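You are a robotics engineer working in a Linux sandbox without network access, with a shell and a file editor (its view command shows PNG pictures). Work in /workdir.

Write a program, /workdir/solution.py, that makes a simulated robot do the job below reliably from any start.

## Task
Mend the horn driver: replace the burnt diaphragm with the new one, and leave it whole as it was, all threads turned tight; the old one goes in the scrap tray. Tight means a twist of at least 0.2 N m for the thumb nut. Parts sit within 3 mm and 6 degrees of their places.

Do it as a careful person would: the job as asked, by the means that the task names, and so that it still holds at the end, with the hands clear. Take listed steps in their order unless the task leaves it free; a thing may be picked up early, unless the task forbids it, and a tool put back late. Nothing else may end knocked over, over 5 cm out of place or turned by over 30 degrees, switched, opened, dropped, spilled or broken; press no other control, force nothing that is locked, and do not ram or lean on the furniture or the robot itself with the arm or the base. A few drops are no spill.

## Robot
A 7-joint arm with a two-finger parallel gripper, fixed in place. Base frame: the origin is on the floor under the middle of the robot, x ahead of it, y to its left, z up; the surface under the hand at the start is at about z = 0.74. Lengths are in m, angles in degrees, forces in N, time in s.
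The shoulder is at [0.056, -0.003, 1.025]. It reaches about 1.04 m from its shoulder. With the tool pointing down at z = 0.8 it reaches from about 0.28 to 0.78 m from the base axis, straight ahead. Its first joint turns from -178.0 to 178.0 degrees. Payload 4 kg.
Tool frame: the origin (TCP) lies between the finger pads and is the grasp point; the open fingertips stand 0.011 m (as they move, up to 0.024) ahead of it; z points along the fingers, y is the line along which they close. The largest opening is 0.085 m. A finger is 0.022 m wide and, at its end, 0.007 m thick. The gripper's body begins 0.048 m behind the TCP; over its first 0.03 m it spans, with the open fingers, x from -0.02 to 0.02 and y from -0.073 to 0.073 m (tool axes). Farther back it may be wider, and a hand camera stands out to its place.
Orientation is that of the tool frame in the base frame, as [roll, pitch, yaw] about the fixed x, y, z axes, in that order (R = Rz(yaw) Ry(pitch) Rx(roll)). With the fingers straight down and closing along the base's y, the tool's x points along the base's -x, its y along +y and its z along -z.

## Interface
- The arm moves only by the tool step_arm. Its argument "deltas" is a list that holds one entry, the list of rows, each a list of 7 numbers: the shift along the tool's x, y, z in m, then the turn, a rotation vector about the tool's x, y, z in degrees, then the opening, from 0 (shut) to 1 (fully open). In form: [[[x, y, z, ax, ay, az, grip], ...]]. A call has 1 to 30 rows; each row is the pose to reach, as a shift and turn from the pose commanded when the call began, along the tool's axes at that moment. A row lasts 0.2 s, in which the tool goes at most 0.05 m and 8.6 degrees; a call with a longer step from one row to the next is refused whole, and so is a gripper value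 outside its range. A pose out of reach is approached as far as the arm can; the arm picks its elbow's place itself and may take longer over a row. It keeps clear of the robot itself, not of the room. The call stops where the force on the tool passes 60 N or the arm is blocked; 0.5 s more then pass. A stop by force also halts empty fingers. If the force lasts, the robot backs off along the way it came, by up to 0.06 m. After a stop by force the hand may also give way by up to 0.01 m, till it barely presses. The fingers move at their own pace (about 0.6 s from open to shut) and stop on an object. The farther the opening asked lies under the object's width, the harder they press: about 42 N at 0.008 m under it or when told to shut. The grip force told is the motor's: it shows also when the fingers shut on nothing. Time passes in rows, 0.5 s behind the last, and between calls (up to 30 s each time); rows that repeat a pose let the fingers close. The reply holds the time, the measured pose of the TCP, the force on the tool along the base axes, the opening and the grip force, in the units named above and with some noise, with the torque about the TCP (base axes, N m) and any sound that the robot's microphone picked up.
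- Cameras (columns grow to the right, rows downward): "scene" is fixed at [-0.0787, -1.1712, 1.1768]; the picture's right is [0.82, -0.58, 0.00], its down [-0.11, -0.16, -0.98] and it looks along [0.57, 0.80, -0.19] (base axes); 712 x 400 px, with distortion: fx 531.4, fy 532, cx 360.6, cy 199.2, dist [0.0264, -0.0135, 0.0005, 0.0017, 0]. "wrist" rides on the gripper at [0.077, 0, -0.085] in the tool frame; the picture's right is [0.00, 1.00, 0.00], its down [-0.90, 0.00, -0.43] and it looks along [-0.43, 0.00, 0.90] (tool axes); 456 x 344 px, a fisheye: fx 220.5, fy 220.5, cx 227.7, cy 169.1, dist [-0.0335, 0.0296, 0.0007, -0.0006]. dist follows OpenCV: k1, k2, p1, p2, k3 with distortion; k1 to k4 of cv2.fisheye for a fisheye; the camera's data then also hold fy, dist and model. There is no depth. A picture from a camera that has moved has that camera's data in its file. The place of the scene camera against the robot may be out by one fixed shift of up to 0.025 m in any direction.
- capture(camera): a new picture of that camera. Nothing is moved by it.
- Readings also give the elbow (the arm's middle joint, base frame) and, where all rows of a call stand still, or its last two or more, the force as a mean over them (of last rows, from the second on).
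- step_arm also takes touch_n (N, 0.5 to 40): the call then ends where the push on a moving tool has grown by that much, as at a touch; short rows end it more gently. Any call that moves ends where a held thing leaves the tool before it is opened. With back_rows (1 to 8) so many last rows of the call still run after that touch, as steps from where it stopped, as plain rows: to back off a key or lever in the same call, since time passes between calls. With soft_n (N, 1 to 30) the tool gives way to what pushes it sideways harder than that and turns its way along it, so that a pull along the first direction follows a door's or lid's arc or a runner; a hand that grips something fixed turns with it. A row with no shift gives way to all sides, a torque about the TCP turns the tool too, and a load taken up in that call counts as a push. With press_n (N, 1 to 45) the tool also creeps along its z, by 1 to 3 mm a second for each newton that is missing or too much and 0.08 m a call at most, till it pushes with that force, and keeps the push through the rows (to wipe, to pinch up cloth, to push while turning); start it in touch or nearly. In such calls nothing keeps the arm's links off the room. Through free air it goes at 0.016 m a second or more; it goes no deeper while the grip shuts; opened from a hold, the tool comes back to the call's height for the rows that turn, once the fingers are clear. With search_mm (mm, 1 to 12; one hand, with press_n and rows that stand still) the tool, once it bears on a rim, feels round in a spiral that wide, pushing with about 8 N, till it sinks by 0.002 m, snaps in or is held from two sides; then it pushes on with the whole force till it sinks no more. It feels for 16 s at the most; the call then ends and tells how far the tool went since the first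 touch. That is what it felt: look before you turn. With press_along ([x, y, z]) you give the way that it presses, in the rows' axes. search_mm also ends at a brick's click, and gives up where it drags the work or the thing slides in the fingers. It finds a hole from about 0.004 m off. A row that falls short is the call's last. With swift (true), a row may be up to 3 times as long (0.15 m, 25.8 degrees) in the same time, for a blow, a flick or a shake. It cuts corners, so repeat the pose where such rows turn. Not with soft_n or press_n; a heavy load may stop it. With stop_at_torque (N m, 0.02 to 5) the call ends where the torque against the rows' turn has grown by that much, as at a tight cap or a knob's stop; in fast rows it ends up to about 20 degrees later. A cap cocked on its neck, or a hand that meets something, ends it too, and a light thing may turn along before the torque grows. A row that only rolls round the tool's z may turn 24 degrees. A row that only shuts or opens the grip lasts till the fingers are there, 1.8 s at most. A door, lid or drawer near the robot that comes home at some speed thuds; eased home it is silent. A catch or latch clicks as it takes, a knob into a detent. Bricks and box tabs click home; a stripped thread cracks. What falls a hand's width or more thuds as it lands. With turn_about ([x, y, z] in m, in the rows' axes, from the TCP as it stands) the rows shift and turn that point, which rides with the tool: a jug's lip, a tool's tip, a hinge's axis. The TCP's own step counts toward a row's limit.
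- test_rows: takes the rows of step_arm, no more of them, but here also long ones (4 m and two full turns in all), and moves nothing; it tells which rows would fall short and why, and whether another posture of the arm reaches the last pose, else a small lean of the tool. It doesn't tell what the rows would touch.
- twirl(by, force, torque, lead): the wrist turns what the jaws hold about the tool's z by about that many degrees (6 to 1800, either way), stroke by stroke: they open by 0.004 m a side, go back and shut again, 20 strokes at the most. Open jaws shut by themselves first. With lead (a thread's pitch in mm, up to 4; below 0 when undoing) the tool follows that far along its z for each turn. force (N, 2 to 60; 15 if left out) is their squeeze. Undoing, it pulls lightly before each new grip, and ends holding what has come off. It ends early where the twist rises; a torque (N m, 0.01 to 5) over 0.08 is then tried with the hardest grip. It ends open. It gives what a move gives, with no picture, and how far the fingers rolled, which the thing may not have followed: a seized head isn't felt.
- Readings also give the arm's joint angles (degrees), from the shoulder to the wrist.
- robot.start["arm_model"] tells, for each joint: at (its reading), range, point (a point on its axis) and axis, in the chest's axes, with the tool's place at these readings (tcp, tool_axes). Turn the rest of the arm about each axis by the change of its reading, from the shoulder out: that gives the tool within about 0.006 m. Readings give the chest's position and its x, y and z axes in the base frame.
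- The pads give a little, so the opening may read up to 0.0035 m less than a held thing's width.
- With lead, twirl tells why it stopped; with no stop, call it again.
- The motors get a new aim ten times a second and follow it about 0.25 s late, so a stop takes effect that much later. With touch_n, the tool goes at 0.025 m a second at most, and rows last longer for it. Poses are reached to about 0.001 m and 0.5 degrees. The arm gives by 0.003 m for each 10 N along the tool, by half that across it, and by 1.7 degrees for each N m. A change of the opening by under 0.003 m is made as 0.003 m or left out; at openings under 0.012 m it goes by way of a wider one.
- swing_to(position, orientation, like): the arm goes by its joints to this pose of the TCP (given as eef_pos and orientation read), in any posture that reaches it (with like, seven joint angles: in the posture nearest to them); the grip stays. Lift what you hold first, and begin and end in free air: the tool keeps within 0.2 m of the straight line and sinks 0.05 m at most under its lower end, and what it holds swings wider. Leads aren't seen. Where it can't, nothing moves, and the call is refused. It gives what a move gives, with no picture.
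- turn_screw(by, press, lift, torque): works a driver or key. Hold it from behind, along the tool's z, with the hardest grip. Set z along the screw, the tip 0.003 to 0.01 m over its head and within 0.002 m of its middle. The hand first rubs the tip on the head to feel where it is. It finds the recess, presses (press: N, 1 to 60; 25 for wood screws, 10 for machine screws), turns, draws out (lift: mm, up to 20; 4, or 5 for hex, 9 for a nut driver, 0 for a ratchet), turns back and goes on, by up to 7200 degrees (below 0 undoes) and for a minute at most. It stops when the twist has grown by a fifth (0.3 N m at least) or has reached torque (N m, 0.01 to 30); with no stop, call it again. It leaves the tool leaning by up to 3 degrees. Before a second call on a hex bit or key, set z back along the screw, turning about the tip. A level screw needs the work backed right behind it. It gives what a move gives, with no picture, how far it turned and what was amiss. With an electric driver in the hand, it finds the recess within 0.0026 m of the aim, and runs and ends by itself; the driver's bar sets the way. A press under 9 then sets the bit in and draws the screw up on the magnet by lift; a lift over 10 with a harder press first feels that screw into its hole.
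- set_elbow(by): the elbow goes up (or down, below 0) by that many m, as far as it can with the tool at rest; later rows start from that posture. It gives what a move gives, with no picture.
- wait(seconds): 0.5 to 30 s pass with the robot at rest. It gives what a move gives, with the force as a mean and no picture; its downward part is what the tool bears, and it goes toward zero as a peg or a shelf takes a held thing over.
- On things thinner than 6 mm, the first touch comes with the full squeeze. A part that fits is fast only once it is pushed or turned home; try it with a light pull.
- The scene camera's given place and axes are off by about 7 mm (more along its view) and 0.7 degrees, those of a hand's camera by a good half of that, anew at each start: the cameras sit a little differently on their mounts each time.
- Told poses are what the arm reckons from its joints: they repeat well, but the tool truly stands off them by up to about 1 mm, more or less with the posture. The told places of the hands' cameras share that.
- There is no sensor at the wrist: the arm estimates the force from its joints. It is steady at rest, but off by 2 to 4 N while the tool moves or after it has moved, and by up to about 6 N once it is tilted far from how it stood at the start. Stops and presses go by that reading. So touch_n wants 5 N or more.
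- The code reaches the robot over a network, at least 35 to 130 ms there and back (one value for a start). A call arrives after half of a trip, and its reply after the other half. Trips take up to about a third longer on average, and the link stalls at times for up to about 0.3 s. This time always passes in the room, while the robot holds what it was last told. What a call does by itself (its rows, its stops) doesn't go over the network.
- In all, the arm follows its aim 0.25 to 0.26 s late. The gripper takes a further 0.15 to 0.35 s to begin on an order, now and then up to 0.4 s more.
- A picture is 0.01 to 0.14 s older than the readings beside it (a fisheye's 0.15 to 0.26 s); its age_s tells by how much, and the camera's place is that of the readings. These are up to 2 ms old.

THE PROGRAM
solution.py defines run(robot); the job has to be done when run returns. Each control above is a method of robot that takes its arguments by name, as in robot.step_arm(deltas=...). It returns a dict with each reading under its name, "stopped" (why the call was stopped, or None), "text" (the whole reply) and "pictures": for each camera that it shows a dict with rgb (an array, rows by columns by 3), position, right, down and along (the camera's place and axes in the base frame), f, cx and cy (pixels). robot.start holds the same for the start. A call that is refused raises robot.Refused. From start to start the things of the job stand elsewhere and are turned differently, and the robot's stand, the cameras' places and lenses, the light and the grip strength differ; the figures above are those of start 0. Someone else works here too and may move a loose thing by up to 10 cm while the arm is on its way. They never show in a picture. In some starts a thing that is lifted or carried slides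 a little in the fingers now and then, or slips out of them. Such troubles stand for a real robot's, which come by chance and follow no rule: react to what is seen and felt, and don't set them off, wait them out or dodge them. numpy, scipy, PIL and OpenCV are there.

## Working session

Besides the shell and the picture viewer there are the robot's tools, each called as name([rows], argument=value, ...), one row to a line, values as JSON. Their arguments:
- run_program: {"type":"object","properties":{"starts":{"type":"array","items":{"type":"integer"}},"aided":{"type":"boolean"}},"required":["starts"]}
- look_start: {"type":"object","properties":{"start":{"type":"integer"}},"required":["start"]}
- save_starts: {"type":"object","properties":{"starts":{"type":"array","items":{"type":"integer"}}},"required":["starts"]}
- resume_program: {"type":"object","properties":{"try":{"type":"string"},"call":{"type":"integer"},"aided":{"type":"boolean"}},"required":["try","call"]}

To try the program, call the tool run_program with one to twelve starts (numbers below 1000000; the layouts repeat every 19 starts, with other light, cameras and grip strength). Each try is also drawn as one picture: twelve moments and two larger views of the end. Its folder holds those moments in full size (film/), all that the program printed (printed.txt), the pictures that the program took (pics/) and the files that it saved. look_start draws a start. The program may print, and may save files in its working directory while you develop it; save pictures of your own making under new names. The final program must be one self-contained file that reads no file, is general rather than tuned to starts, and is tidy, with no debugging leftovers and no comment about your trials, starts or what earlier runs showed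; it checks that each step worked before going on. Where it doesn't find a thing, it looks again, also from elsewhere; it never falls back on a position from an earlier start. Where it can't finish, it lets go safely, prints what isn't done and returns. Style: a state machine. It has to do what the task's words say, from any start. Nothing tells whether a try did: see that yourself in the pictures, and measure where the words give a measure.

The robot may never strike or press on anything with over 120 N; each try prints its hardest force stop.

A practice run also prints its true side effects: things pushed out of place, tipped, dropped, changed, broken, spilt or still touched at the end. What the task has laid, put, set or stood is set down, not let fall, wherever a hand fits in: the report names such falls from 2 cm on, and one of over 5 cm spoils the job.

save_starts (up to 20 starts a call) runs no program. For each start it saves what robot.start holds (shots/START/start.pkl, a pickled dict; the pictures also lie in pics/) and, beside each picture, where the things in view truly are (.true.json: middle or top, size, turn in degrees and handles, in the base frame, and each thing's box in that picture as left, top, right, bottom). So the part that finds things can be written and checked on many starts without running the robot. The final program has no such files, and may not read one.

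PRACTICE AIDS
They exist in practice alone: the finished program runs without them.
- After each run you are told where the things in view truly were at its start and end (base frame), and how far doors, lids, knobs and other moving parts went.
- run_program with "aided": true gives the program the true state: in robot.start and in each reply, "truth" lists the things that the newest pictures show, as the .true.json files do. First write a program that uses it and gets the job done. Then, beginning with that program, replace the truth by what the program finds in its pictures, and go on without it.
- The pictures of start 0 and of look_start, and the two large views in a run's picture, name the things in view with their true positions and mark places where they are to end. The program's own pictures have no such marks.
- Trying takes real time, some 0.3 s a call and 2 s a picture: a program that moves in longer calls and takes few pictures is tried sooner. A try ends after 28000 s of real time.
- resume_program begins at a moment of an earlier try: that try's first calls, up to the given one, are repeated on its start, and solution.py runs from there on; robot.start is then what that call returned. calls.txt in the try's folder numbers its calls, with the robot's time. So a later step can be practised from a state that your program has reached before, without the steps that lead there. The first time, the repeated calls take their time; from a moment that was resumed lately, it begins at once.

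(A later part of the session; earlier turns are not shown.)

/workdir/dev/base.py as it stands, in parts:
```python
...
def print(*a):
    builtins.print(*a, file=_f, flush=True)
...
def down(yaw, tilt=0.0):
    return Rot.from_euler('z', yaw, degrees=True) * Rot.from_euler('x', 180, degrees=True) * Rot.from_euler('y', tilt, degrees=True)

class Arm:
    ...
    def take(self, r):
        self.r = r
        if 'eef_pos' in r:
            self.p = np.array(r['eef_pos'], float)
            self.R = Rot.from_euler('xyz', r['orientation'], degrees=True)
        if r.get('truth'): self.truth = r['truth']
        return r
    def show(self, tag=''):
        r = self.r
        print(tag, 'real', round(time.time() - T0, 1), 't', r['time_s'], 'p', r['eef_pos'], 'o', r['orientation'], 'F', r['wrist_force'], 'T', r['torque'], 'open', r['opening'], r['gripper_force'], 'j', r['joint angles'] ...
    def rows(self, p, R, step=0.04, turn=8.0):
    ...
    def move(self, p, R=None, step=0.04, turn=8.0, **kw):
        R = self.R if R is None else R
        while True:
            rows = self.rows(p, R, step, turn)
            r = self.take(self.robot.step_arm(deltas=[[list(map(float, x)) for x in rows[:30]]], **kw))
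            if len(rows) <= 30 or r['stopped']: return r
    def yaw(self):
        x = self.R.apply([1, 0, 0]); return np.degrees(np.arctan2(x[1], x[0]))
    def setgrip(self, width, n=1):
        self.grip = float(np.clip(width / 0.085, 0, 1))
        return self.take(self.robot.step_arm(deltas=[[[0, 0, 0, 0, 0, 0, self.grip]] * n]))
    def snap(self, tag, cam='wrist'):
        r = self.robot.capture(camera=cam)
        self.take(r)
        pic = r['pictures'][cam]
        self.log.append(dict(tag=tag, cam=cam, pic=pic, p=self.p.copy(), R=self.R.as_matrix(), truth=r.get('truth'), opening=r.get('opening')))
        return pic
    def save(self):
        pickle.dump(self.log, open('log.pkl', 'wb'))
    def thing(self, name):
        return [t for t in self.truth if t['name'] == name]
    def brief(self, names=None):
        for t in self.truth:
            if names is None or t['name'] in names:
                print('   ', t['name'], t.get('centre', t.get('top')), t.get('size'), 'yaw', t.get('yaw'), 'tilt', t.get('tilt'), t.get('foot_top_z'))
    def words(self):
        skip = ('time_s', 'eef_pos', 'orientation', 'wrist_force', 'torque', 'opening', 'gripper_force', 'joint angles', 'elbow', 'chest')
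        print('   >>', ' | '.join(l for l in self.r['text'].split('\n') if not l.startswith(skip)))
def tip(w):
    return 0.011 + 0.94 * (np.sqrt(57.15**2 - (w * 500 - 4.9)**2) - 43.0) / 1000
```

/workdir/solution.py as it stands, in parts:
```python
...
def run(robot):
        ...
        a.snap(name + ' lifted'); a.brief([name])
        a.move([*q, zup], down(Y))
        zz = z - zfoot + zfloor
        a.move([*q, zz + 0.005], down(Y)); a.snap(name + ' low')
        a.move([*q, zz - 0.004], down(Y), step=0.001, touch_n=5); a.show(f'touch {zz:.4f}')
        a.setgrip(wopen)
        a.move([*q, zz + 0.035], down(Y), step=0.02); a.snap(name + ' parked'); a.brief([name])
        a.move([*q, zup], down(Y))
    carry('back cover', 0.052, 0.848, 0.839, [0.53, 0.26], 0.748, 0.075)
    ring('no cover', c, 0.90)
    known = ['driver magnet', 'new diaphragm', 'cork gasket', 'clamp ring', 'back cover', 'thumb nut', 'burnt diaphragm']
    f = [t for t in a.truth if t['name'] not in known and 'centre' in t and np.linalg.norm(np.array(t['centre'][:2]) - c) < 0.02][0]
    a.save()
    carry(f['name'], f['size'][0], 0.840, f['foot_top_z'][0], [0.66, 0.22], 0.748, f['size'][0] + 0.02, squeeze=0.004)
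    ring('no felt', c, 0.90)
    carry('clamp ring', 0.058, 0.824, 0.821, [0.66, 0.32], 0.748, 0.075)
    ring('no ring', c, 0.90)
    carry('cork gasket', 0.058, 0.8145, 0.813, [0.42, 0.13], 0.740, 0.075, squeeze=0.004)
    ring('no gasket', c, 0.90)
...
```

View /tmp/m.png

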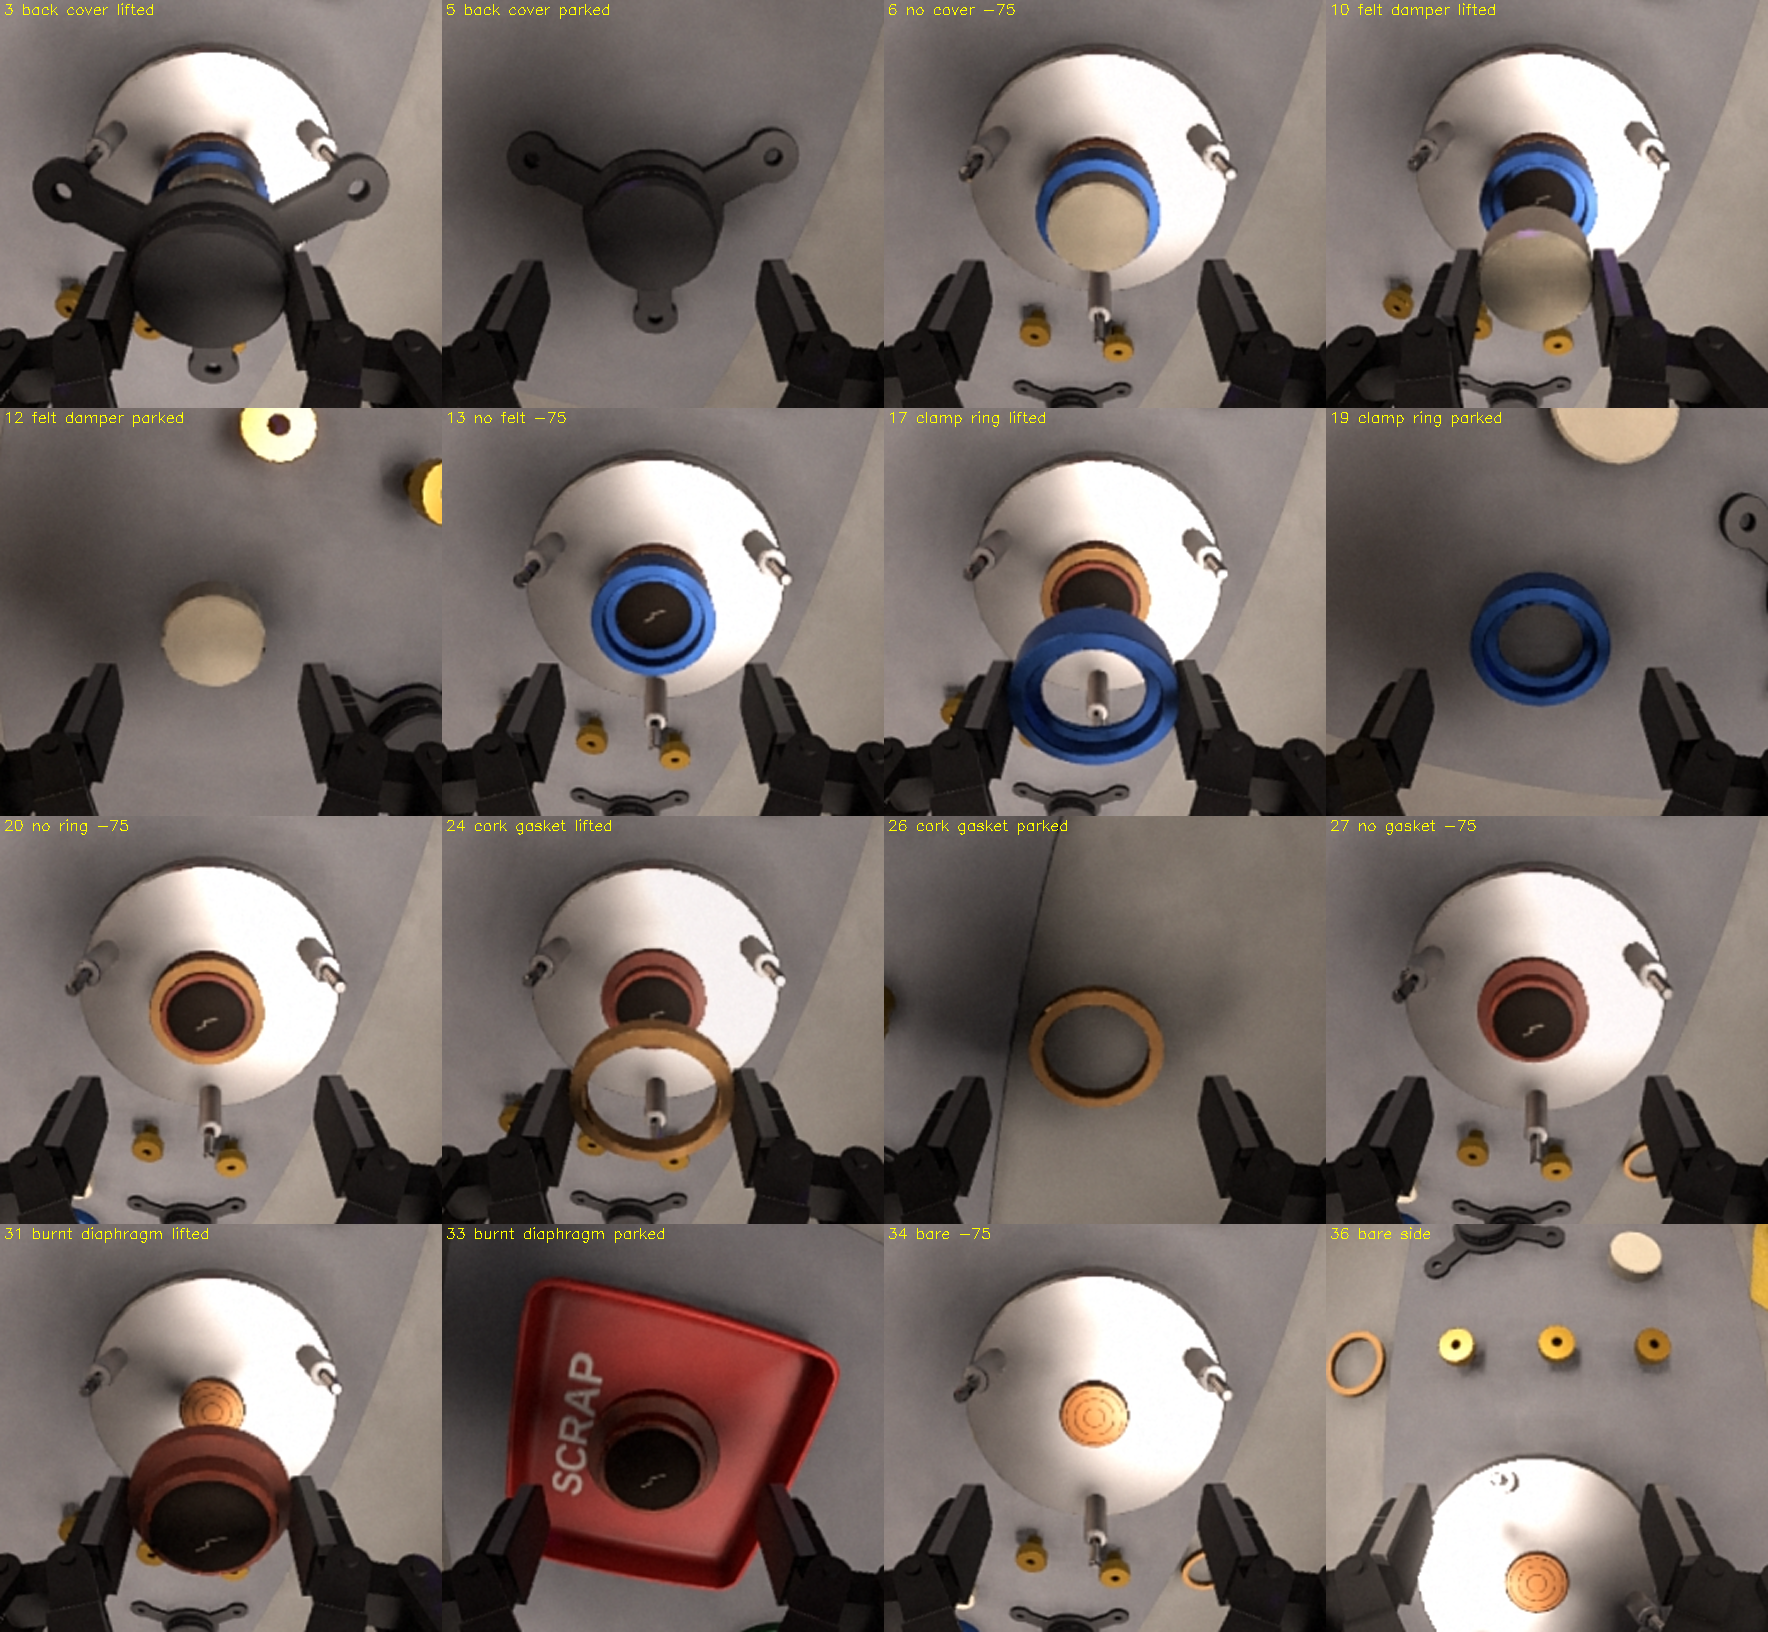

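```bash
cd /workdir; cat > dev/e6.py <<'EOF'
def run(robot):
    r = robot.step_arm(deltas=[[[0, 0, 0, 0, 0, 0, 0.88]]])
    robot.start.update(r)
    a = Arm(robot)
    a.snap('begin')
    c = np.array([0.575, -0.025])
    Y = -75
    def shift(d, n=2, **kw):
        d = a.R.inv().apply(d)
        return a.take(robot.step_arm(deltas=[[[*map(float, d * k / n), 0, 0, 0, a.grip] for k in range(1, n + 1)]], **kw))
    def probe(tag, s=0.003):
        out = []
        for d in ([s, 0, 0], [-2 * s, 0, 0], [s, 0, 0], [0, s, 0], [0, -2 * s, 0], [0, s, 0]):
            shift(a.R.apply(d)); out.append((np.round(a.R.inv().apply(a.p - p0)[:2] * 1000, 1).tolist(), np.round(a.R.inv().apply(a.r['wrist_force'])[:2], 0).tolist()))
        print(tag, 'probe', out[0], out[1], out[3], out[4])
    def put(name, w, src, zfloor, dtip, zseat, wopen, squeeze=0.008, dst=c, Y0=Y, release=True, off=0.004):
        nonlocal p0
        a.grip = wopen / 0.085
        a.move([*src, 0.91], down(Y0))
        z = zfloor + dtip + tip(w)
        a.move([*src, z + 0.035], down(Y0)); a.snap(name + ' over')
        a.move([*src, z], down(Y0), step=0.015)
        a.setgrip(w - squeeze); a.show(name + ' shut')
        h = a.p[2] - zfloor
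        a.move([*src, 0.915], down(Y0))
        a.move([*dst, 0.915], down(Y)); a.snap(name + ' carried'); a.brief([name])
        if off:
            a.move([dst[0] + off, dst[1], zseat + h + 0.022], down(Y))
            a.move([dst[0] + off, dst[1], zseat + h - 0.002], down(Y), step=0.0015, touch_n=5); print('  off rim height', round(a.p[2] - h - zseat, 4))
        a.move([*dst, zseat + h + 0.022], down(Y)); a.snap(name + ' above')
        a.move([*dst, zseat + h - 0.004], down(Y), step=0.0015, touch_n=5); print('  seat', round(a.p[2] - h - zseat, 4)); a.show('seat')
        if a.p[2] - h - zseat > 0.002 and release:
            a.take(robot.step_arm(deltas=[[[0, 0, 0, 0, 0, 0, a.grip]] * 3], press_n=10, search_mm=4)); a.words(); print('  seat', round(a.p[2] - h - zseat, 4))
        a.snap(name + ' seated'); a.brief([name])
        shift([0, 0, 0.001]); p0 = a.p.copy()
        probe(name, 0.003)
        shift([0, 0, -0.001])
        if release:
            a.setgrip(wopen)
            a.move([*dst, 0.90], down(Y), step=0.02); a.snap(name + ' done'); a.brief([name, 'driver magnet'])
    p0 = None
    put('new diaphragm', 0.058, [0.54, -0.18], 0.748, 0.0025, 0.804, 0.075)
    put('cork gasket', 0.058, [0.419, 0.132], 0.740, 0.002, 0.813, 0.075, Y0=0)
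    put('clamp ring', 0.058, [0.659, 0.321], 0.748, 0.004, 0.821, 0.075)
    put('felt damper', 0.044, [0.659, 0.22], 0.748, 0.009, 0.831, 0.064, squeeze=0.006)
    put('back cover', 0.054, [0.530, 0.260], 0.748, 0.009, 0.839, 0.075, off=0.003)
    a.save()
    put('thumb nut', 0.025, [0.59, 0.13], 0.748, 0.011, 0.845, 0.045, dst=np.array([0.6330, -0.0402]), release=False, off=0.003)
    a.move([0.6330, -0.0402, a.p[2]], down(Y)); a.show('recentred')
    a.save()
EOF
cat dev/base.py dev/e6.py > solution.py
```

```text
(no output)
```

resume_program(try="007_start1", call=169, aided=true)

```text
start 1: the program ran to its end; ended at 985 s after 150 calls; force stops 0; side effects: hd nut1 is still touched; picture: runs/008_start1/film.png
truly, at the start (base frame, m): driver magnet middle [0.575, -0.025, 0.803], turned -105.0 degrees; new diaphragm middle [0.54, -0.18, 0.76], turned -90.0 degrees; cork gasket middle [0.575, -0.025, 0.817], turned -105.0 degrees; clamp ring middle [0.575, -0.025, 0.829], turned -105.0 degrees; back cover middle [0.589, -0.029, 0.851], turned -105.0 degrees; thumb nut middle [0.633, -0.04, 0.859], turned -105.0 degrees; thumb nut middle [0.559, 0.033, 0.859], turned -105.0 degrees; thumb nut middle [0.532, -0.067, 0.859], turned -105.0 degrees; burnt diaphragm middle [0.575, -0.025, 0.816], turned -105.0 degrees; scrap tray top [0.665, -0.33, 0.752], turned -90.0 degrees
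truly, at the end (base frame, m): driver magnet middle [0.575, -0.025, 0.803], turned -105.0 degrees; new diaphragm middle [0.576, -0.025, 0.816], turned -95.0 degrees; cork gasket middle [0.576, -0.025, 0.817], turned 179.0 degrees; clamp ring middle [0.576, -0.025, 0.829], turned -104.0 degrees; back cover middle [0.59, -0.029, 0.851], turned -105.0 degrees; thumb nut middle [0.518, 0.13, 0.762], turned -108.0 degrees; thumb nut middle [0.633, -0.04, 0.865], turned 71.0 degrees; burnt diaphragm middle [0.665, -0.329, 0.764], turned -104.0 degrees; scrap tray top [0.665, -0.33, 0.752], turned -90.0 degrees; grey bench mat middle [0.615, -0.01, 0.744], turned -90.0 degrees; scrap tray middle [0.665, -0.33, 0.76], turned -90.0 degrees; driver leaflet middle [0.88, -0.33, 0.873], turned -90.0 degrees; yellow duster middle [0.882, 0.269, 0.758], its own corners [[0.931, 0.38, 0.744], [0.894, 0.288, 0.741], [0.824, 0.152, 0.741], [0.779, 0.198, 0.742]], 20% lying open
```

```bash
cd /workdir; d=$(ls -d runs/* | tail -1); echo $d; cat $d/out.txt | cut -c1-330 | sed 's/ j \[[^]]*\]//; s/ T \[[^]]*\]//; s/ o \[[^]]*\]//; s/STOP.*/STOP/'; tail -1 $d/calls.txt
```

```text
runs/008_start1
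new diaphragm shut real 202.3 t 818.0 p [0.54, -0.18, 0.7697] F [0.2, 2.0, 1.6] open 0.058 39.1  
    new diaphragm [0.575, -0.026, 0.906] [0.058, 0.057, 0.025] yaw -91.0 tilt 0 [0.894, 0.919]
  off rim height 0.0078
  seat -0.0004
seat real 222.5 t 830.2 p [0.5757, -0.0249, 0.8253] F [-0.7, 2.3, 2.1] open 0.058 39.4 STOP
    new diaphragm [0.576, -0.025, 0.816] [0.058, 0.057, 0.025] yaw -91.0 tilt 0 [0.804, 0.829]
new diaphragm probe ([0.3, 0.1], [-7.0, 1.0]) ([-1.7, 0.9], [-1.0, 1.0]) ([-0.5, 2.0], [-3.0, -2.0]) ([-0.1, -0.2], [-4.0, 4.0])
    driver magnet [0.575, -0.025, 0.803] [0.152, 0.152, 0.111] yaw -105.0 tilt 0 [0.748, 0.859]
    new diaphragm [0.576, -0.025, 0.816] [0.058, 0.057, 0.025] yaw -91.0 tilt 0 [0.804, 0.829]
cork gasket shut real 252.7 t 847.0 p [0.419, 0.1314, 0.7607] F [0.6, 1.9, -0.1] open 0.0564 31.5  
    cork gasket [0.575, -0.026, 0.897] [0.058, 0.057, 0.008] yaw -178.0 tilt 0 [0.893, 0.901]
  off rim height 0.0099
  seat -0.0002
seat real 275.4 t 860.0 p [0.5753, -0.0253, 0.8335] F [-0.5, 0.9, 2.5] open 0.0564 30.9 STOP
    cork gasket [0.575, -0.025, 0.817] [0.058, 0.057, 0.008] yaw -178.0 tilt 0 [0.813, 0.821]
cork gasket probe ([1.2, 0.7], [-5.0, 1.0]) ([-2.4, 0.5], [-0.0, 1.0]) ([-0.2, 2.2], [-1.0, -1.0]) ([-0.2, -1.6], [-2.0, 3.0])
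    driver magnet [0.575, -0.025, 0.803] [0.152, 0.152, 0.111] yaw -105.0 tilt 0 [0.748, 0.859]
    cork gasket [0.575, -0.025, 0.817] [0.058, 0.057, 0.008] yaw -178.0 tilt 0 [0.813, 0.821]
clamp ring shut real 312.5 t 876.8 p [0.6583, 0.321, 0.7708] F [-1.5, 1.6, 4.4] open 0.0571 35.2  
    clamp ring [0.577, -0.026, 0.902] [0.058, 0.057, 0.017] yaw -104.0 tilt 0 [0.893, 0.91]
  off rim height 0.0021
  seat 0.0
seat real 338.3 t 890.8 p [0.5753, -0.0245, 0.8438] F [-1.1, 1.6, 0.8] open 0.0571 35.4 STOP
    clamp ring [0.575, -0.025, 0.83] [0.058, 0.057, 0.017] yaw -104.0 tilt 0 [0.821, 0.838]
clamp ring probe ([1.3, 0.6], [-5.0, 0.0]) ([-2.2, -0.2], [-1.0, 0.0]) ([0.2, 2.5], [-3.0, -2.0]) ([0.0, -1.5], [-2.0, 3.0])
    driver magnet [0.575, -0.025, 0.803] [0.152, 0.152, 0.111] yaw -105.0 tilt 0 [0.748, 0.859]
    clamp ring [0.575, -0.025, 0.829] [0.058, 0.057, 0.017] yaw -104.0 tilt 0 [0.821, 0.838]
felt damper shut real 378.2 t 906.9 p [0.6586, 0.2206, 0.778] F [0.2, 0.9, 0.3] open 0.0389 2.9  
    felt damper [0.575, -0.025, 0.894] [0.044, 0.044, 0.02] yaw -105.0 tilt 1 [0.884, 0.904]
  off rim height -0.0004
  seat -0.0004
seat real 413.0 t 920.5 p [0.5753, -0.0246, 0.8606] F [-1.0, 1.4, 1.8] open 0.0389 2.4 STOP
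    felt damper [0.575, -0.025, 0.84] [0.044, 0.044, 0.02] yaw -106.0 tilt 0 [0.831, 0.85]
felt damper probe ([2.0, 0.3], [-3.0, 0.0]) ([-3.2, 0.2], [-2.0, -1.0]) ([0.1, 3.3], [-3.0, -1.0]) ([0.1, -3.3], [-3.0, 0.0])
    driver magnet [0.575, -0.025, 0.803] [0.152, 0.152, 0.111] yaw -105.0 tilt 0 [0.748, 0.859]
    felt damper [0.576, -0.025, 0.84] [0.044, 0.044, 0.02] yaw -106.0 tilt 0 [0.831, 0.85]
back cover shut real 456.0 t 937.2 p [0.5295, 0.2601, 0.7765] F [-1.2, 1.2, 0.7] open 0.054 39.4  
    back cover [0.59, -0.029, 0.897] [0.127, 0.114, 0.024] yaw -104.0 tilt 0 [0.885, 0.909]
  off rim height 0.02
  seat -0.0003
seat real 477.8 t 948.3 p [0.5751, -0.0245, 0.8672] F [0.8, 2.4, 0.4] open 0.054 39.2 STOP
    back cover [0.59, -0.029, 0.851] [0.127, 0.114, 0.024] yaw -104.0 tilt 0 [0.839, 0.863]
back cover probe ([0.1, 0.1], [-7.0, -0.0]) ([-0.7, 0.0], [-0.0, -0.0]) ([-0.1, 0.9], [-3.0, -3.0]) ([0.0, -0.4], [-5.0, 5.0])
    driver magnet [0.575, -0.025, 0.803] [0.152, 0.152, 0.111] yaw -105.0 tilt 0 [0.748, 0.859]
    back cover [0.59, -0.029, 0.851] [0.127, 0.114, 0.024] yaw -105.0 tilt 0 [0.839, 0.863]
thumb nut shut real 512.7 t 963.8 p [0.5894, 0.1301, 0.7832] F [-0.4, 1.2, 2.1] open 0.0248 38.5  
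    thumb nut [0.518, 0.13, 0.762] [0.026, 0.025, 0.028] yaw -108.0 tilt 0 [0.748, 0.776]
    thumb nut [0.633, -0.039, 0.895] [0.026, 0.025, 0.028] yaw 72.0 tilt 0 [0.881, 0.909]
    thumb nut [0.66, 0.13, 0.762] [0.026, 0.025, 0.028] yaw 72.0 tilt 0 [0.748, 0.776]
  off rim height 0.0141
  seat 0.0058
seat real 537.9 t 976.3 p [0.6329, -0.04, 0.886] F [-0.7, 2.0, 1.8] open 0.0248 39.0 STOP
    thumb nut [0.518, 0.13, 0.762] [0.026, 0.025, 0.028] yaw -108.0 tilt 0 [0.748, 0.776]
    thumb nut [0.633, -0.04, 0.865] [0.026, 0.025, 0.028] yaw 72.0 tilt 0 [0.851, 0.879]
    thumb nut [0.66, 0.13, 0.762] [0.026, 0.025, 0.028] yaw 72.0 tilt 0 [0.748, 0.776]
thumb nut probe ([0.1, 0.0], [-7.0, 0.0]) ([0.0, 0.0], [1.0, 0.0]) ([-0.0, 0.5], [-1.0, -4.0]) ([0.1, -0.7], [-4.0, 3.0])
recentred real 566.7 t 985.0 p [0.6333, -0.0405, 0.8859] F [-0.2, 1.5, 0.5] open 0.0248 38.8  
319 985.0 s step_arm
```

```bash
cd /workdir; cat > dev/e7.py <<'EOF'
def run(robot):
    SHUT, OPEN = 0.020 / 0.085, 0.034 / 0.085
    r = robot.step_arm(deltas=[[[0, 0, 0, 0, 0, 0, 0.017 / 0.085]]])
    robot.start.update(r)
    a = Arm(robot); a.grip = 0.017 / 0.085
    a.show('begin')
    def roll(by, dz=0.0, per=23.0, **kw):
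        n = int(np.ceil(abs(by) / per))
        a.take(robot.step_arm(deltas=[[[0, 0, dz * k / n, 0, 0, by * k / n, a.grip] for k in range(1, n + 1)]], **kw))
    def nut():
        a.snap('x'); t = min(a.thing('thumb nut'), key=lambda t: abs(t['centre'][1] + 0.04)); print('    nut', t['centre'], t['yaw'], t['tilt'], t['foot_top_z'], 'mag', a.thing('driver magnet')[0]['yaw'])
    roll(-225); a.show('back'); nut()
    roll(0.1, 0.001); a.show('preload')
    for k in range(2):
        roll(150, 0.0004, stop_at_torque=0.25); a.show('fwd'); nut()
    roll(0.1, -0.003); a.show('pull'); nut()
    roll(0.1, 0.002); a.show('unpull')
    for s in range(5):
        a.grip = OPEN
        a.take(robot.step_arm(deltas=[[[0, 0, 0, 0, 0, 0, OPEN]]]))
        roll(-(150 - a.yaw())); a.show('return')
        a.grip = SHUT
        a.take(robot.step_arm(deltas=[[[0, 0, 0, 0, 0, 0, SHUT]]])); a.show('shut')
        roll(300, 0.0008, stop_at_torque=0.25); a.show('fwd'); a.words(); nut()
    a.save()
EOF
cat dev/base.py dev/e7.py > solution.py
```

```text
(no output)
```

resume_program(try="008_start1", call=319, aided=true)

```text
start 1: the program ran to its end; ended at 1050 s after 36 calls; force stops 0; side effects: hd cover is still touched; picture: runs/009_start1/film.png
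truly, at the start (base frame, m): driver magnet middle [0.575, -0.025, 0.803], turned -105.0 degrees; new diaphragm middle [0.54, -0.18, 0.76], turned -90.0 degrees; cork gasket middle [0.575, -0.025, 0.817], turned -105.0 degrees; clamp ring middle [0.575, -0.025, 0.829], turned -105.0 degrees; back cover middle [0.589, -0.029, 0.851], turned -105.0 degrees; thumb nut middle [0.633, -0.04, 0.859], turned -105.0 degrees; thumb nut middle [0.559, 0.033, 0.859], turned -105.0 degrees; thumb nut middle [0.532, -0.067, 0.859], turned -105.0 degrees; burnt diaphragm middle [0.575, -0.025, 0.816], turned -105.0 degrees; scrap tray top [0.665, -0.33, 0.752], turned -90.0 degrees
truly, at the end (base frame, m): driver magnet middle [0.575, -0.025, 0.803], turned -105.0 degrees; new diaphragm middle [0.576, -0.024, 0.816], turned -101.0 degrees; cork gasket middle [0.575, -0.025, 0.817], turned -178.0 degrees; clamp ring middle [0.576, -0.025, 0.829], turned -103.0 degrees; back cover middle [0.59, -0.029, 0.85], turned -105.0 degrees; thumb nut middle [0.518, 0.13, 0.762], turned -108.0 degrees; thumb nut middle [0.664, 0.179, 0.762], turned 70.0 degrees; thumb nut middle [0.66, 0.13, 0.762], turned 72.0 degrees; burnt diaphragm middle [0.664, -0.329, 0.764], turned -104.0 degrees; scrap tray top [0.665, -0.33, 0.752], turned -90.0 degrees; grey bench mat middle [0.615, -0.01, 0.744], turned -90.0 degrees; scrap tray middle [0.665, -0.33, 0.76], turned -90.0 degrees; driver leaflet middle [0.88, -0.33, 0.873], turned -90.0 degrees; yellow duster middle [0.882, 0.269, 0.758], its own corners [[0.931, 0.38, 0.744], [0.894, 0.288, 0.741], [0.824, 0.152, 0.741], [0.779, 0.198, 0.742]], 20% lying open
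```

```bash
cd /workdir; d=$(ls -d runs/* | tail -1); echo $d; cat $d/out.txt | cut -c1-330 | sed 's/ j \[[^]]*\]//; s/STOP.*/STOP/'; tail -1 $d/calls.txt
```

```text
runs/009_start1
begin real 402.9 t 986.0 p [0.6322, -0.041, 0.869] o [179.9, 0.4, -75.8] F [-1.3, 0.8, 1.7] T [0.21, -0.12, -0.13] open 0.0173 0.1  
back real 411.2 t 989.9 p [0.6324, -0.0416, 0.8694] o [179.5, -0.3, 149.7] F [0.1, 1.1, 0.8] T [0.06, -0.09, 0.07] open 0.0173 0.0  
    nut [0.518, 0.13, 0.762] -108.0 0 [0.748, 0.776] mag -105.0
preload real 415.3 t 990.8 p [0.6326, -0.0413, 0.8688] o [179.7, -0.3, 149.4] F [0.0, 1.5, 3.3] T [-0.06, -0.07, 0.16] open 0.0173 0.2  
fwd real 425.8 t 993.3 p [0.6329, -0.0414, 0.8689] o [-179.5, 0.1, -1.0] F [-1.6, 0.5, 3.3] T [0.01, -0.14, -0.17] open 0.0173 0.0  
    nut [0.518, 0.13, 0.762] -108.0 0 [0.748, 0.776] mag -105.0
fwd real 437.6 t 995.7 p [0.6323, -0.0403, 0.8686] o [179.9, 0.4, -58.5] F [0.4, 2.1, 3.5] T [-0.23, 0.03, 0.07] open 0.0173 0.0 STOP
    nut [0.518, 0.13, 0.762] -108.0 0 [0.748, 0.776] mag -105.0
pull real 440.9 t 996.5 p [0.6326, -0.0411, 0.872] o [-179.9, 0.3, -58.4] F [-0.2, 2.2, 0.7] T [-0.26, -0.24, -0.12] open 0.0173 0.1  
    nut [0.518, 0.13, 0.762] -108.0 0 [0.748, 0.776] mag -105.0
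unpull real 443.0 t 997.4 p [0.6324, -0.0408, 0.8694] o [-180.0, 0.3, -58.4] F [-1.3, 1.9, 0.7] T [-0.21, -0.38, 0.05] open 0.0173 0.1  
return real 447.1 t 1002.0 p [0.6329, -0.0414, 0.8699] o [179.8, 0.0, 150.1] F [-0.9, 1.8, 0.8] T [-0.06, -0.19, 0.08] open 0.034 0.0  
shut real 449.0 t 1003.1 p [0.6328, -0.0413, 0.8694] o [179.8, -0.1, 150.0] F [-0.5, 0.4, 0.7] T [0.11, -0.16, 0.16] open 0.0199 0.1  
fwd real 455.4 t 1008.3 p [0.6327, -0.0414, 0.8695] o [179.8, 0.0, -150.1] F [0.9, 0.5, 0.0] T [0.0, 0.08, -0.12] open 0.0199 0.1  
   >> joints allow a turn about the tool's z of: [70.0, -350.0]
    nut [0.518, 0.13, 0.762] -108.0 0 [0.748, 0.776] mag -105.0
return real 465.7 t 1014.4 p [0.6331, -0.0415, 0.8689] o [179.6, -0.1, 150.5] F [-0.8, 1.1, 0.7] T [-0.15, -0.22, -0.15] open 0.034 0.0  
shut real 467.4 t 1015.5 p [0.6329, -0.0415, 0.8689] o [179.6, -0.2, 150.4] F [-0.7, 1.1, 1.1] T [-0.01, -0.31, -0.22] open 0.0199 0.0  
fwd real 472.0 t 1017.0 p [0.6332, -0.0417, 0.8693] o [-179.9, -0.1, 104.0] F [-0.1, 0.8, 0.6] T [-0.02, -0.09, 0.07] open 0.0199 0.0 STOP
   >> joints allow a turn about the tool's z of: [320.0, -100.0] | stopped in row 3: the torque grew by the amount asked; the commanded pose is now the measured one
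    nut [0.518, 0.13, 0.762] -108.0 0 [0.748, 0.776] mag -105.0
return real 475.5 t 1019.5 p [0.6326, -0.0417, 0.869] o [179.9, -0.1, 150.3] F [-0.3, 1.8, 0.2] T [-0.16, -0.12, 0.12] open 0.034 0.0  
shut real 476.5 t 1020.5 p [0.6327, -0.0419, 0.869] o [179.9, -0.1, 149.8] F [-0.7, 2.1, 0.5] T [-0.18, -0.11, 0.04] open 0.0199 0.1  
fwd real 497.0 t 1026.1 p [0.6328, -0.0412, 0.8688] o [179.8, -0.1, -150.2] F [-1.1, 0.4, 3.3] T [0.19, 0.03, -0.02] open 0.0204 0.2  
   >> joints allow a turn about the tool's z of: [70.0, -350.0]
    nut [0.518, 0.13, 0.762] -108.0 0 [0.748, 0.776] mag -105.0
return real 515.1 t 1032.5 p [0.6325, -0.0422, 0.8684] o [180.0, -0.3, 150.2] F [-1.4, 0.8, 1.9] T [0.18, -0.13, -0.03] open 0.0343 0.0  
shut real 517.7 t 1033.8 p [0.6326, -0.0412, 0.8686] o [180.0, -0.2, 150.2] F [-2.0, 0.6, 2.8] T [0.22, -0.28, -0.02] open 0.0204 0.3  
fwd real 539.8 t 1039.4 p [0.6325, -0.0412, 0.8685] o [179.8, -0.1, -150.3] F [-1.8, 1.1, 3.9] T [-0.12, -0.01, 0.18] open 0.0204 0.0  
   >> joints allow a turn about the tool's z of: [70.0, -350.0]
    nut [0.518, 0.13, 0.762] -108.0 0 [0.748, 0.776] mag -105.0
return real 561.4 t 1045.6 p [0.6329, -0.0411, 0.8671] o [-179.9, -0.1, 150.1] F [-2.2, 1.9, 1.0] T [0.04, -0.44, 0.0] open 0.0343 0.2  
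shut real 564.7 t 1046.8 p [0.633, -0.0415, 0.8685] o [-179.9, -0.1, 150.0] F [-1.7, 0.7, 3.3] T [0.15, -0.43, -0.06] open 0.0204 0.6  
fwd real 579.1 t 1050.1 p [0.6322, -0.0412, 0.8682] o [-179.6, 0.1, 25.5] F [0.2, 1.1, 4.7] T [0.11, -0.06, 0.03] open 0.0204 0.0 STOP
   >> joints allow a turn about the tool's z of: [240.0, -180.0] | stopped in row 7: the torque grew by the amount asked; the commanded pose is now the measured one
    nut [0.518, 0.13, 0.762] -108.0 0 [0.748, 0.776] mag -105.0
355 1050.1 s capture
```

```bash
cd /workdir; cat > dev/e7.py <<'EOF'
def run(robot):
    SHUT, OPEN = 0.020 / 0.085, 0.034 / 0.085
    r = robot.step_arm(deltas=[[[0, 0, -0.04, 0, 0, 0, 0.045 / 0.085]]])
    robot.start.update(r)
    a = Arm(robot); a.grip = 0.045 / 0.085
    def roll(by, dz=0.0, per=23.0, **kw):
        n = int(np.ceil(abs(by) / per))
        a.take(robot.step_arm(deltas=[[[0, 0, dz * k / n, 0, 0, by * k / n, a.grip] for k in range(1, n + 1)]], **kw))
    def nut():
        a.snap('x'); t = min(a.thing('thumb nut'), key=lambda t: abs(t['centre'][1] + 0.04)); print('    nut', t['centre'], t['yaw'], t['tilt'], t['foot_top_z'], 'mag', a.thing('driver magnet')[0]['yaw'])
    a.move([0.6, 0.05, 0.92], down(40))
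    a.move([0.518, 0.13, 0.90], down(150)); a.snap('over')
    q = min(a.thing('thumb nut'), key=lambda t: abs(t['centre'][0] - 0.518))['centre'][:2]
    a.move([*q, 0.82], down(150)); a.snap('over')
    a.move([*q, 0.783], down(150), step=0.015); a.setgrip(0.017); a.show('shut'); a.snap('held')
    a.move([*q, 0.92], down(150))
    s = [0.6330, -0.0402]
    a.move([*s, 0.92], down(150)); a.snap('carried')
    a.move([*s, 0.899], down(150)); a.snap('above'); nut()
    a.move([*s, 0.882], down(150), step=0.0015, touch_n=5); a.show('touch')
    if a.p[2] > 0.889:
        a.take(robot.step_arm(deltas=[[[0, 0, 0, 0, 0, 0, a.grip]] * 3], press_n=8, search_mm=3)); a.words(); a.show('search')
    roll(0.1, 0.001); a.show('preload')
    for k in range(2):
        roll(150, 0.0004); a.show('fwd'); nut()
    roll(0.1, -0.003); a.show('pull'); nut()
    roll(0.1, 0.002); a.show('unpull')
    def regrip():
        a.grip = OPEN
        a.take(robot.step_arm(deltas=[[[0, 0, 0, 0, 0, 0, OPEN]]]))
        roll(-(150 - a.yaw()))
        a.grip = SHUT
        a.take(robot.step_arm(deltas=[[[0, 0, 0, 0, 0, 0, SHUT]]])); a.show('shut')
    for s in range(5):
        regrip()
        roll(300, 0.0008, stop_at_torque=0.5); a.show('fwd'); nut()
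    regrip()
    for s in range(15):
        roll(20, 0.00005); a.show('fine'); nut()
    regrip()
    for s in range(8):
        roll(20, 0.00005); a.show('fine'); nut()
    a.save()
EOF
cat dev/base.py dev/e7.py > solution.py
```

```text
(no output)
```

resume_program(try="008_start1", call=319, aided=true)

```text
start 1: the program ran to its end; ended at 1117 s after 101 calls; force stops 0; side effects: hd nut0 is still touched; picture: runs/010_start1/film.png
truly, at the start (base frame, m): driver magnet middle [0.575, -0.025, 0.803], turned -105.0 degrees; new diaphragm middle [0.54, -0.18, 0.76], turned -90.0 degrees; cork gasket middle [0.575, -0.025, 0.817], turned -105.0 degrees; clamp ring middle [0.575, -0.025, 0.829], turned -105.0 degrees; back cover middle [0.589, -0.029, 0.851], turned -105.0 degrees; thumb nut middle [0.633, -0.04, 0.859], turned -105.0 degrees; thumb nut middle [0.559, 0.033, 0.859], turned -105.0 degrees; thumb nut middle [0.532, -0.067, 0.859], turned -105.0 degrees; burnt diaphragm middle [0.575, -0.025, 0.816], turned -105.0 degrees; scrap tray top [0.665, -0.33, 0.752], turned -90.0 degrees
truly, at the end (base frame, m): driver magnet middle [0.575, -0.025, 0.803], turned -105.0 degrees; new diaphragm middle [0.576, -0.024, 0.816], turned -101.0 degrees; cork gasket middle [0.576, -0.025, 0.817], turned -178.0 degrees; clamp ring middle [0.576, -0.025, 0.829], turned -103.0 degrees; back cover middle [0.59, -0.029, 0.851], turned -105.0 degrees; thumb nut middle [0.633, -0.04, 0.859], turned -134.0 degrees; thumb nut middle [0.664, 0.179, 0.762], turned 70.0 degrees; thumb nut middle [0.66, 0.13, 0.762], turned 72.0 degrees; burnt diaphragm middle [0.665, -0.329, 0.764], turned -104.0 degrees; scrap tray top [0.665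, -0.33, 0.752], turned -90.0 degrees; grey bench mat middle [0.615, -0.01, 0.744], turned -90.0 degrees; scrap tray middle [0.665, -0.33, 0.76], turned -90.0 degrees; driver leaflet middle [0.88, -0.33, 0.873], turned -90.0 degrees; yellow duster middle [0.882, 0.269, 0.758], its own corners [[0.931, 0.38, 0.744], [0.894, 0.288, 0.741], [0.824, 0.152, 0.741], [0.779, 0.198, 0.742]], 20% lying open
```

```bash
cd /workdir; d=$(ls -d runs/* | tail -1); echo $d; cat $d/out.txt | cut -c1-330 | sed 's/ j \[[^]]*\]//; s/STOP.*/STOP/; s/real [0-9.]* //; s/p \[[^,]*, [^,]*, /z [/; s/o \[[^,]*, [^,]*, /yaw [/; s/F \[[^,]*, [^,]*, /Fz [/; s/T \[[^,]*, [^,]*, /Tz [/' | tr '\n' ' ' | sed 's/ \(fwd\|fine\|shut\|pull\|unpull\|touch\|preload\)/\n\1/g'; tail -1 $d/calls.txt
```

```text
runs/010_start1
shut t 997.6 z [0.7832] yaw [149.9] Fz [0.5] Tz [0.14] open 0.0252 39.2       nut [0.633, -0.041, 0.879] -108.0 0 [0.865, 0.893] mag -105.0
touch t 1005.3 z [0.8862] yaw [150.0] Fz [1.5] Tz [0.0] open 0.0252 37.9 STOP
preload t 1006.1 z [0.8862] yaw [150.0] Fz [3.4] Tz [-0.01] open 0.0252 38.2  
fwd t 1008.6 z [0.8857] yaw [-0.2] Fz [0.1] Tz [-0.03] open 0.0248 38.1       nut [0.633, -0.04, 0.864] 105.0 0 [0.85, 0.878] mag -105.0
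fwd t 1011.8 z [0.8851] yaw [-150.1] Fz [1.6] Tz [0.0] open 0.0248 37.8       nut [0.633, -0.04, 0.864] -44.0 0 [0.85, 0.878] mag -105.0
pull t 1012.7 z [0.8851] yaw [-150.1] Fz [-3.6] Tz [0.02] open 0.0248 37.5       nut [0.633, -0.04, 0.864] -44.0 0 [0.85, 0.878] mag -105.0
unpull t 1013.6 z [0.8851] yaw [-150.3] Fz [-0.4] Tz [-0.02] open 0.0248 38.2  
shut t 1021.9 z [0.8855] yaw [150.2] Fz [0.7] Tz [-0.11] open 0.0256 23.8  
fwd t 1028.1 z [0.8843] yaw [-150.0] Fz [0.7] Tz [0.01] open 0.0256 23.2       nut [0.633, -0.04, 0.863] 17.0 0 [0.849, 0.877] mag -105.0
shut t 1036.1 z [0.8841] yaw [149.9] Fz [0.9] Tz [-0.01] open 0.0256 24.1  
fwd t 1041.1 z [0.8833] yaw [-149.9] Fz [1.5] Tz [0.13] open 0.0256 23.3       nut [0.633, -0.04, 0.862] 76.0 0 [0.848, 0.876] mag -105.0
shut t 1048.7 z [0.8834] yaw [150.3] Fz [-1.0] Tz [-0.01] open 0.0248 23.3  
fwd t 1054.3 z [0.8827] yaw [-150.1] Fz [-0.4] Tz [-0.15] open 0.0248 23.1       nut [0.633, -0.04, 0.861] 137.0 0 [0.847, 0.875] mag -105.0
shut t 1062.3 z [0.8828] yaw [150.3] Fz [1.6] Tz [0.0] open 0.0256 23.5  
fwd t 1067.2 z [0.8819] yaw [-150.1] Fz [2.7] Tz [-0.07] open 0.0256 22.8       nut [0.633, -0.04, 0.86] -161.0 0 [0.846, 0.874] mag -105.0
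shut t 1075.2 z [0.882] yaw [150.1] Fz [1.5] Tz [-0.06] open 0.0256 23.8  
fwd t 1080.1 z [0.8811] yaw [-150.0] Fz [0.7] Tz [-0.11] open 0.0256 23.4       nut [0.633, -0.04, 0.86] -102.0 0 [0.846, 0.874] mag -105.0
shut t 1087.4 z [0.8813] yaw [149.9] Fz [0.8] Tz [-0.04] open 0.0248 19.4  
fine t 1088.2 z [0.8812] yaw [129.7] Fz [1.4] Tz [0.06] open 0.0248 19.6       nut [0.633, -0.04, 0.859] -122.0 0 [0.845, 0.874] mag -105.0
fine t 1089.2 z [0.8813] yaw [109.5] Fz [2.5] Tz [-0.07] open 0.0248 19.8       nut [0.633, -0.04, 0.859] -142.0 0 [0.845, 0.873] mag -105.0
fine t 1090.1 z [0.8812] yaw [89.8] Fz [1.0] Tz [0.0] open 0.0248 19.7       nut [0.633, -0.04, 0.859] -162.0 0 [0.845, 0.873] mag -105.0
fine t 1091.0 z [0.8812] yaw [69.6] Fz [1.7] Tz [0.13] open 0.0248 19.5       nut [0.633, -0.04, 0.859] 178.0 0 [0.845, 0.873] mag -105.0
fine t 1091.9 z [0.8811] yaw [49.8] Fz [2.6] Tz [-0.02] open 0.0248 19.4       nut [0.633, -0.04, 0.859] 158.0 0 [0.845, 0.873] mag -105.0
fine t 1092.8 z [0.881] yaw [30.0] Fz [3.2] Tz [-0.08] open 0.0248 19.4       nut [0.633, -0.04, 0.859] 138.0 0 [0.845, 0.873] mag -105.0
fine t 1093.8 z [0.881] yaw [9.8] Fz [3.5] Tz [-0.1] open 0.0248 19.4       nut [0.633, -0.04, 0.859] 118.0 0 [0.845, 0.873] mag -105.0
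fine t 1094.7 z [0.8809] yaw [-10.2] Fz [2.7] Tz [-0.07] open 0.0248 19.4       nut [0.633, -0.04, 0.859] 98.0 0 [0.845, 0.873] mag -105.0
fine t 1095.6 z [0.8809] yaw [-30.3] Fz [2.7] Tz [0.01] open 0.0248 19.5       nut [0.633, -0.04, 0.859] 78.0 0 [0.845, 0.873] mag -105.0
fine t 1096.7 z [0.8808] yaw [-50.3] Fz [1.6] Tz [0.12] open 0.0248 19.1       nut [0.633, -0.04, 0.859] 58.0 0 [0.845, 0.873] mag -105.0
fine t 1097.7 z [0.8806] yaw [-70.3] Fz [2.5] Tz [0.07] open 0.0248 19.8       nut [0.633, -0.04, 0.859] 38.0 0 [0.845, 0.873] mag -105.0
fine t 1098.7 z [0.8806] yaw [-90.1] Fz [1.4] Tz [0.04] open 0.0248 19.7       nut [0.633, -0.04, 0.859] 18.0 0 [0.845, 0.873] mag -105.0
fine t 1099.7 z [0.8805] yaw [-109.8] Fz [2.9] Tz [0.07] open 0.0248 19.5       nut [0.633, -0.04, 0.859] -1.0 0 [0.845, 0.873] mag -105.0
fine t 1100.7 z [0.8806] yaw [-130.2] Fz [3.0] Tz [-0.08] open 0.0248 19.6       nut [0.633, -0.04, 0.859] -22.0 0 [0.845, 0.873] mag -105.0
fine t 1101.7 z [0.8805] yaw [-149.9] Fz [2.7] Tz [0.08] open 0.0248 19.2       nut [0.633, -0.04, 0.859] -42.0 0 [0.845, 0.873] mag -105.0
shut t 1109.6 z [0.8798] yaw [149.9] Fz [0.6] Tz [0.0] open 0.0256 23.3  
fine t 1110.4 z [0.8797] yaw [129.8] Fz [1.8] Tz [0.04] open 0.0256 23.3       nut [0.633, -0.04, 0.859] -61.0 0 [0.845, 0.873] mag -105.0
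fine t 1111.3 z [0.8796] yaw [109.7] Fz [1.0] Tz [0.1] open 0.0256 23.6       nut [0.633, -0.04, 0.859] -81.0 0 [0.845, 0.873] mag -105.0
fine t 1112.2 z [0.8795] yaw [89.6] Fz [1.6] Tz [0.07] open 0.0256 22.4       nut [0.633, -0.04, 0.859] -100.0 0 [0.845, 0.873] mag -105.0
fine t 1113.1 z [0.8793] yaw [69.9] Fz [0.4] Tz [0.18] open 0.0248 20.9       nut [0.633, -0.04, 0.859] -111.0 0 [0.845, 0.873] mag -105.0
fine t 1114.0 z [0.8793] yaw [50.4] Fz [0.0] Tz [0.18] open 0.0248 20.5       nut [0.633, -0.04, 0.859] -129.0 0 [0.845, 0.873] mag -105.0
fine t 1114.8 z [0.8794] yaw [30.0] Fz [1.6] Tz [0.05] open 0.0256 24.1       nut [0.633, -0.04, 0.859] -134.0 0 [0.845, 0.873] mag -105.0
fine t 1115.7 z [0.8793] yaw [9.9] Fz [1.7] Tz [0.09] open 0.0244 21.0       nut [0.633, -0.04, 0.859] -134.0 0 [0.844, 0.873] mag -105.0
fine t 1116.6 z [0.879] yaw [-10.0] Fz [1.6] Tz [0.24] open 0.026 24.5       nut [0.633, -0.04, 0.859] -134.0 0 [0.845, 0.873] mag -105.0 420 1116.7 s capture
```

```bash
cd /workdir; cat > dev/e8.py <<'EOF'
def run(robot):
    SHUT, OPEN = 0.020 / 0.085, 0.034 / 0.085
    r = robot.step_arm(deltas=[[[0, 0, 0, 0, 0, 0, SHUT]]])
    robot.start.update(r)
    a = Arm(robot); a.grip = SHUT
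    def roll(by, dz=0.0, per=23.0, **kw):
        n = int(np.ceil(abs(by) / per))
        a.take(robot.step_arm(deltas=[[[0, 0, dz * k / n, 0, 0, by * k / n, a.grip] for k in range(1, n + 1)]], **kw))
    def nut():
        a.snap('x'); t = min(a.thing('thumb nut'), key=lambda t: abs(t['centre'][1] + 0.04)); print('    nut', t['yaw'], t['foot_top_z'], 'mag', a.thing('driver magnet')[0]['yaw'])
    def tz(tag, n=4):
        v = [a.r['torque'][2]]
        for k in range(n):
            a.take(robot.step_arm(deltas=[[[0, 0, 0, 0, 0, 0, a.grip]]])); v.append(a.r['torque'][2])
        print(tag, v, 'yaw', round(a.yaw(), 1), a.r['gripper_force'], a.r['opening'])
    tz('loaded'); a.take(robot.wait(seconds=1.5)); print(a.r['text'])
    a.setgrip(0.034); tz('open')
    roll(-130); tz('open moved')
    a.take(robot.twirl(by=90, force=15, torque=0.3, lead=1.0)); a.show('twirl'); a.words(); nut()
    a.setgrip(0.034)
    roll(-(130 - a.yaw())); tz('open', 1)
    a.setgrip(0.012); tz('hard', 1)
    for k in range(10):
        roll(6); tz('step', 1); nut()
        if 'sound' in a.r['text'] or 'hear' in a.r['text']: a.words()
    roll(60); tz('long', 1); nut()
    a.setgrip(0.034); tz('open', 1); nut()
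    a.setgrip(0.012); tz('hard', 1)
    for k in range(8):
        roll(-6); tz('undo', 0); nut()
    a.save()
EOF
cat dev/base.py dev/e8.py > solution.py
```

```text
(no output)
```

resume_program(try="010_start1", call=420, aided=true)

```text
start 1: the program ran to its end; ended at 1181 s after 77 calls; force stops 0; side effects: hd nut0 is still touched; picture: runs/011_start1/film.png
truly, at the start (base frame, m): driver magnet middle [0.575, -0.025, 0.803], turned -105.0 degrees; new diaphragm middle [0.54, -0.18, 0.76], turned -90.0 degrees; cork gasket middle [0.575, -0.025, 0.817], turned -105.0 degrees; clamp ring middle [0.575, -0.025, 0.829], turned -105.0 degrees; back cover middle [0.589, -0.029, 0.851], turned -105.0 degrees; thumb nut middle [0.633, -0.04, 0.859], turned -105.0 degrees; thumb nut middle [0.559, 0.033, 0.859], turned -105.0 degrees; thumb nut middle [0.532, -0.067, 0.859], turned -105.0 degrees; burnt diaphragm middle [0.575, -0.025, 0.816], turned -105.0 degrees; scrap tray top [0.665, -0.33, 0.752], turned -90.0 degrees
truly, at the end (base frame, m): driver magnet middle [0.575, -0.025, 0.803], turned -105.0 degrees; new diaphragm middle [0.576, -0.024, 0.816], turned -102.0 degrees; cork gasket middle [0.576, -0.025, 0.817], turned -178.0 degrees; clamp ring middle [0.576, -0.025, 0.829], turned -103.0 degrees; back cover middle [0.59, -0.029, 0.851], turned -105.0 degrees; thumb nut middle [0.633, -0.04, 0.859], turned -125.0 degrees; thumb nut middle [0.664, 0.179, 0.762], turned 70.0 degrees; thumb nut middle [0.66, 0.13, 0.762], turned 72.0 degrees; burnt diaphragm middle [0.665, -0.329, 0.764], turned -104.0 degrees; scrap tray top [0.665, -0.33, 0.752], turned -90.0 degrees; grey bench mat middle [0.615, -0.01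, 0.744], turned -90.0 degrees; scrap tray middle [0.665, -0.33, 0.76], turned -90.0 degrees; driver leaflet middle [0.88, -0.33, 0.873], turned -90.0 degrees; yellow duster middle [0.882, 0.269, 0.758], its own corners [[0.931, 0.38, 0.744], [0.894, 0.288, 0.741], [0.824, 0.152, 0.741], [0.779, 0.198, 0.742]], 20% lying open
```

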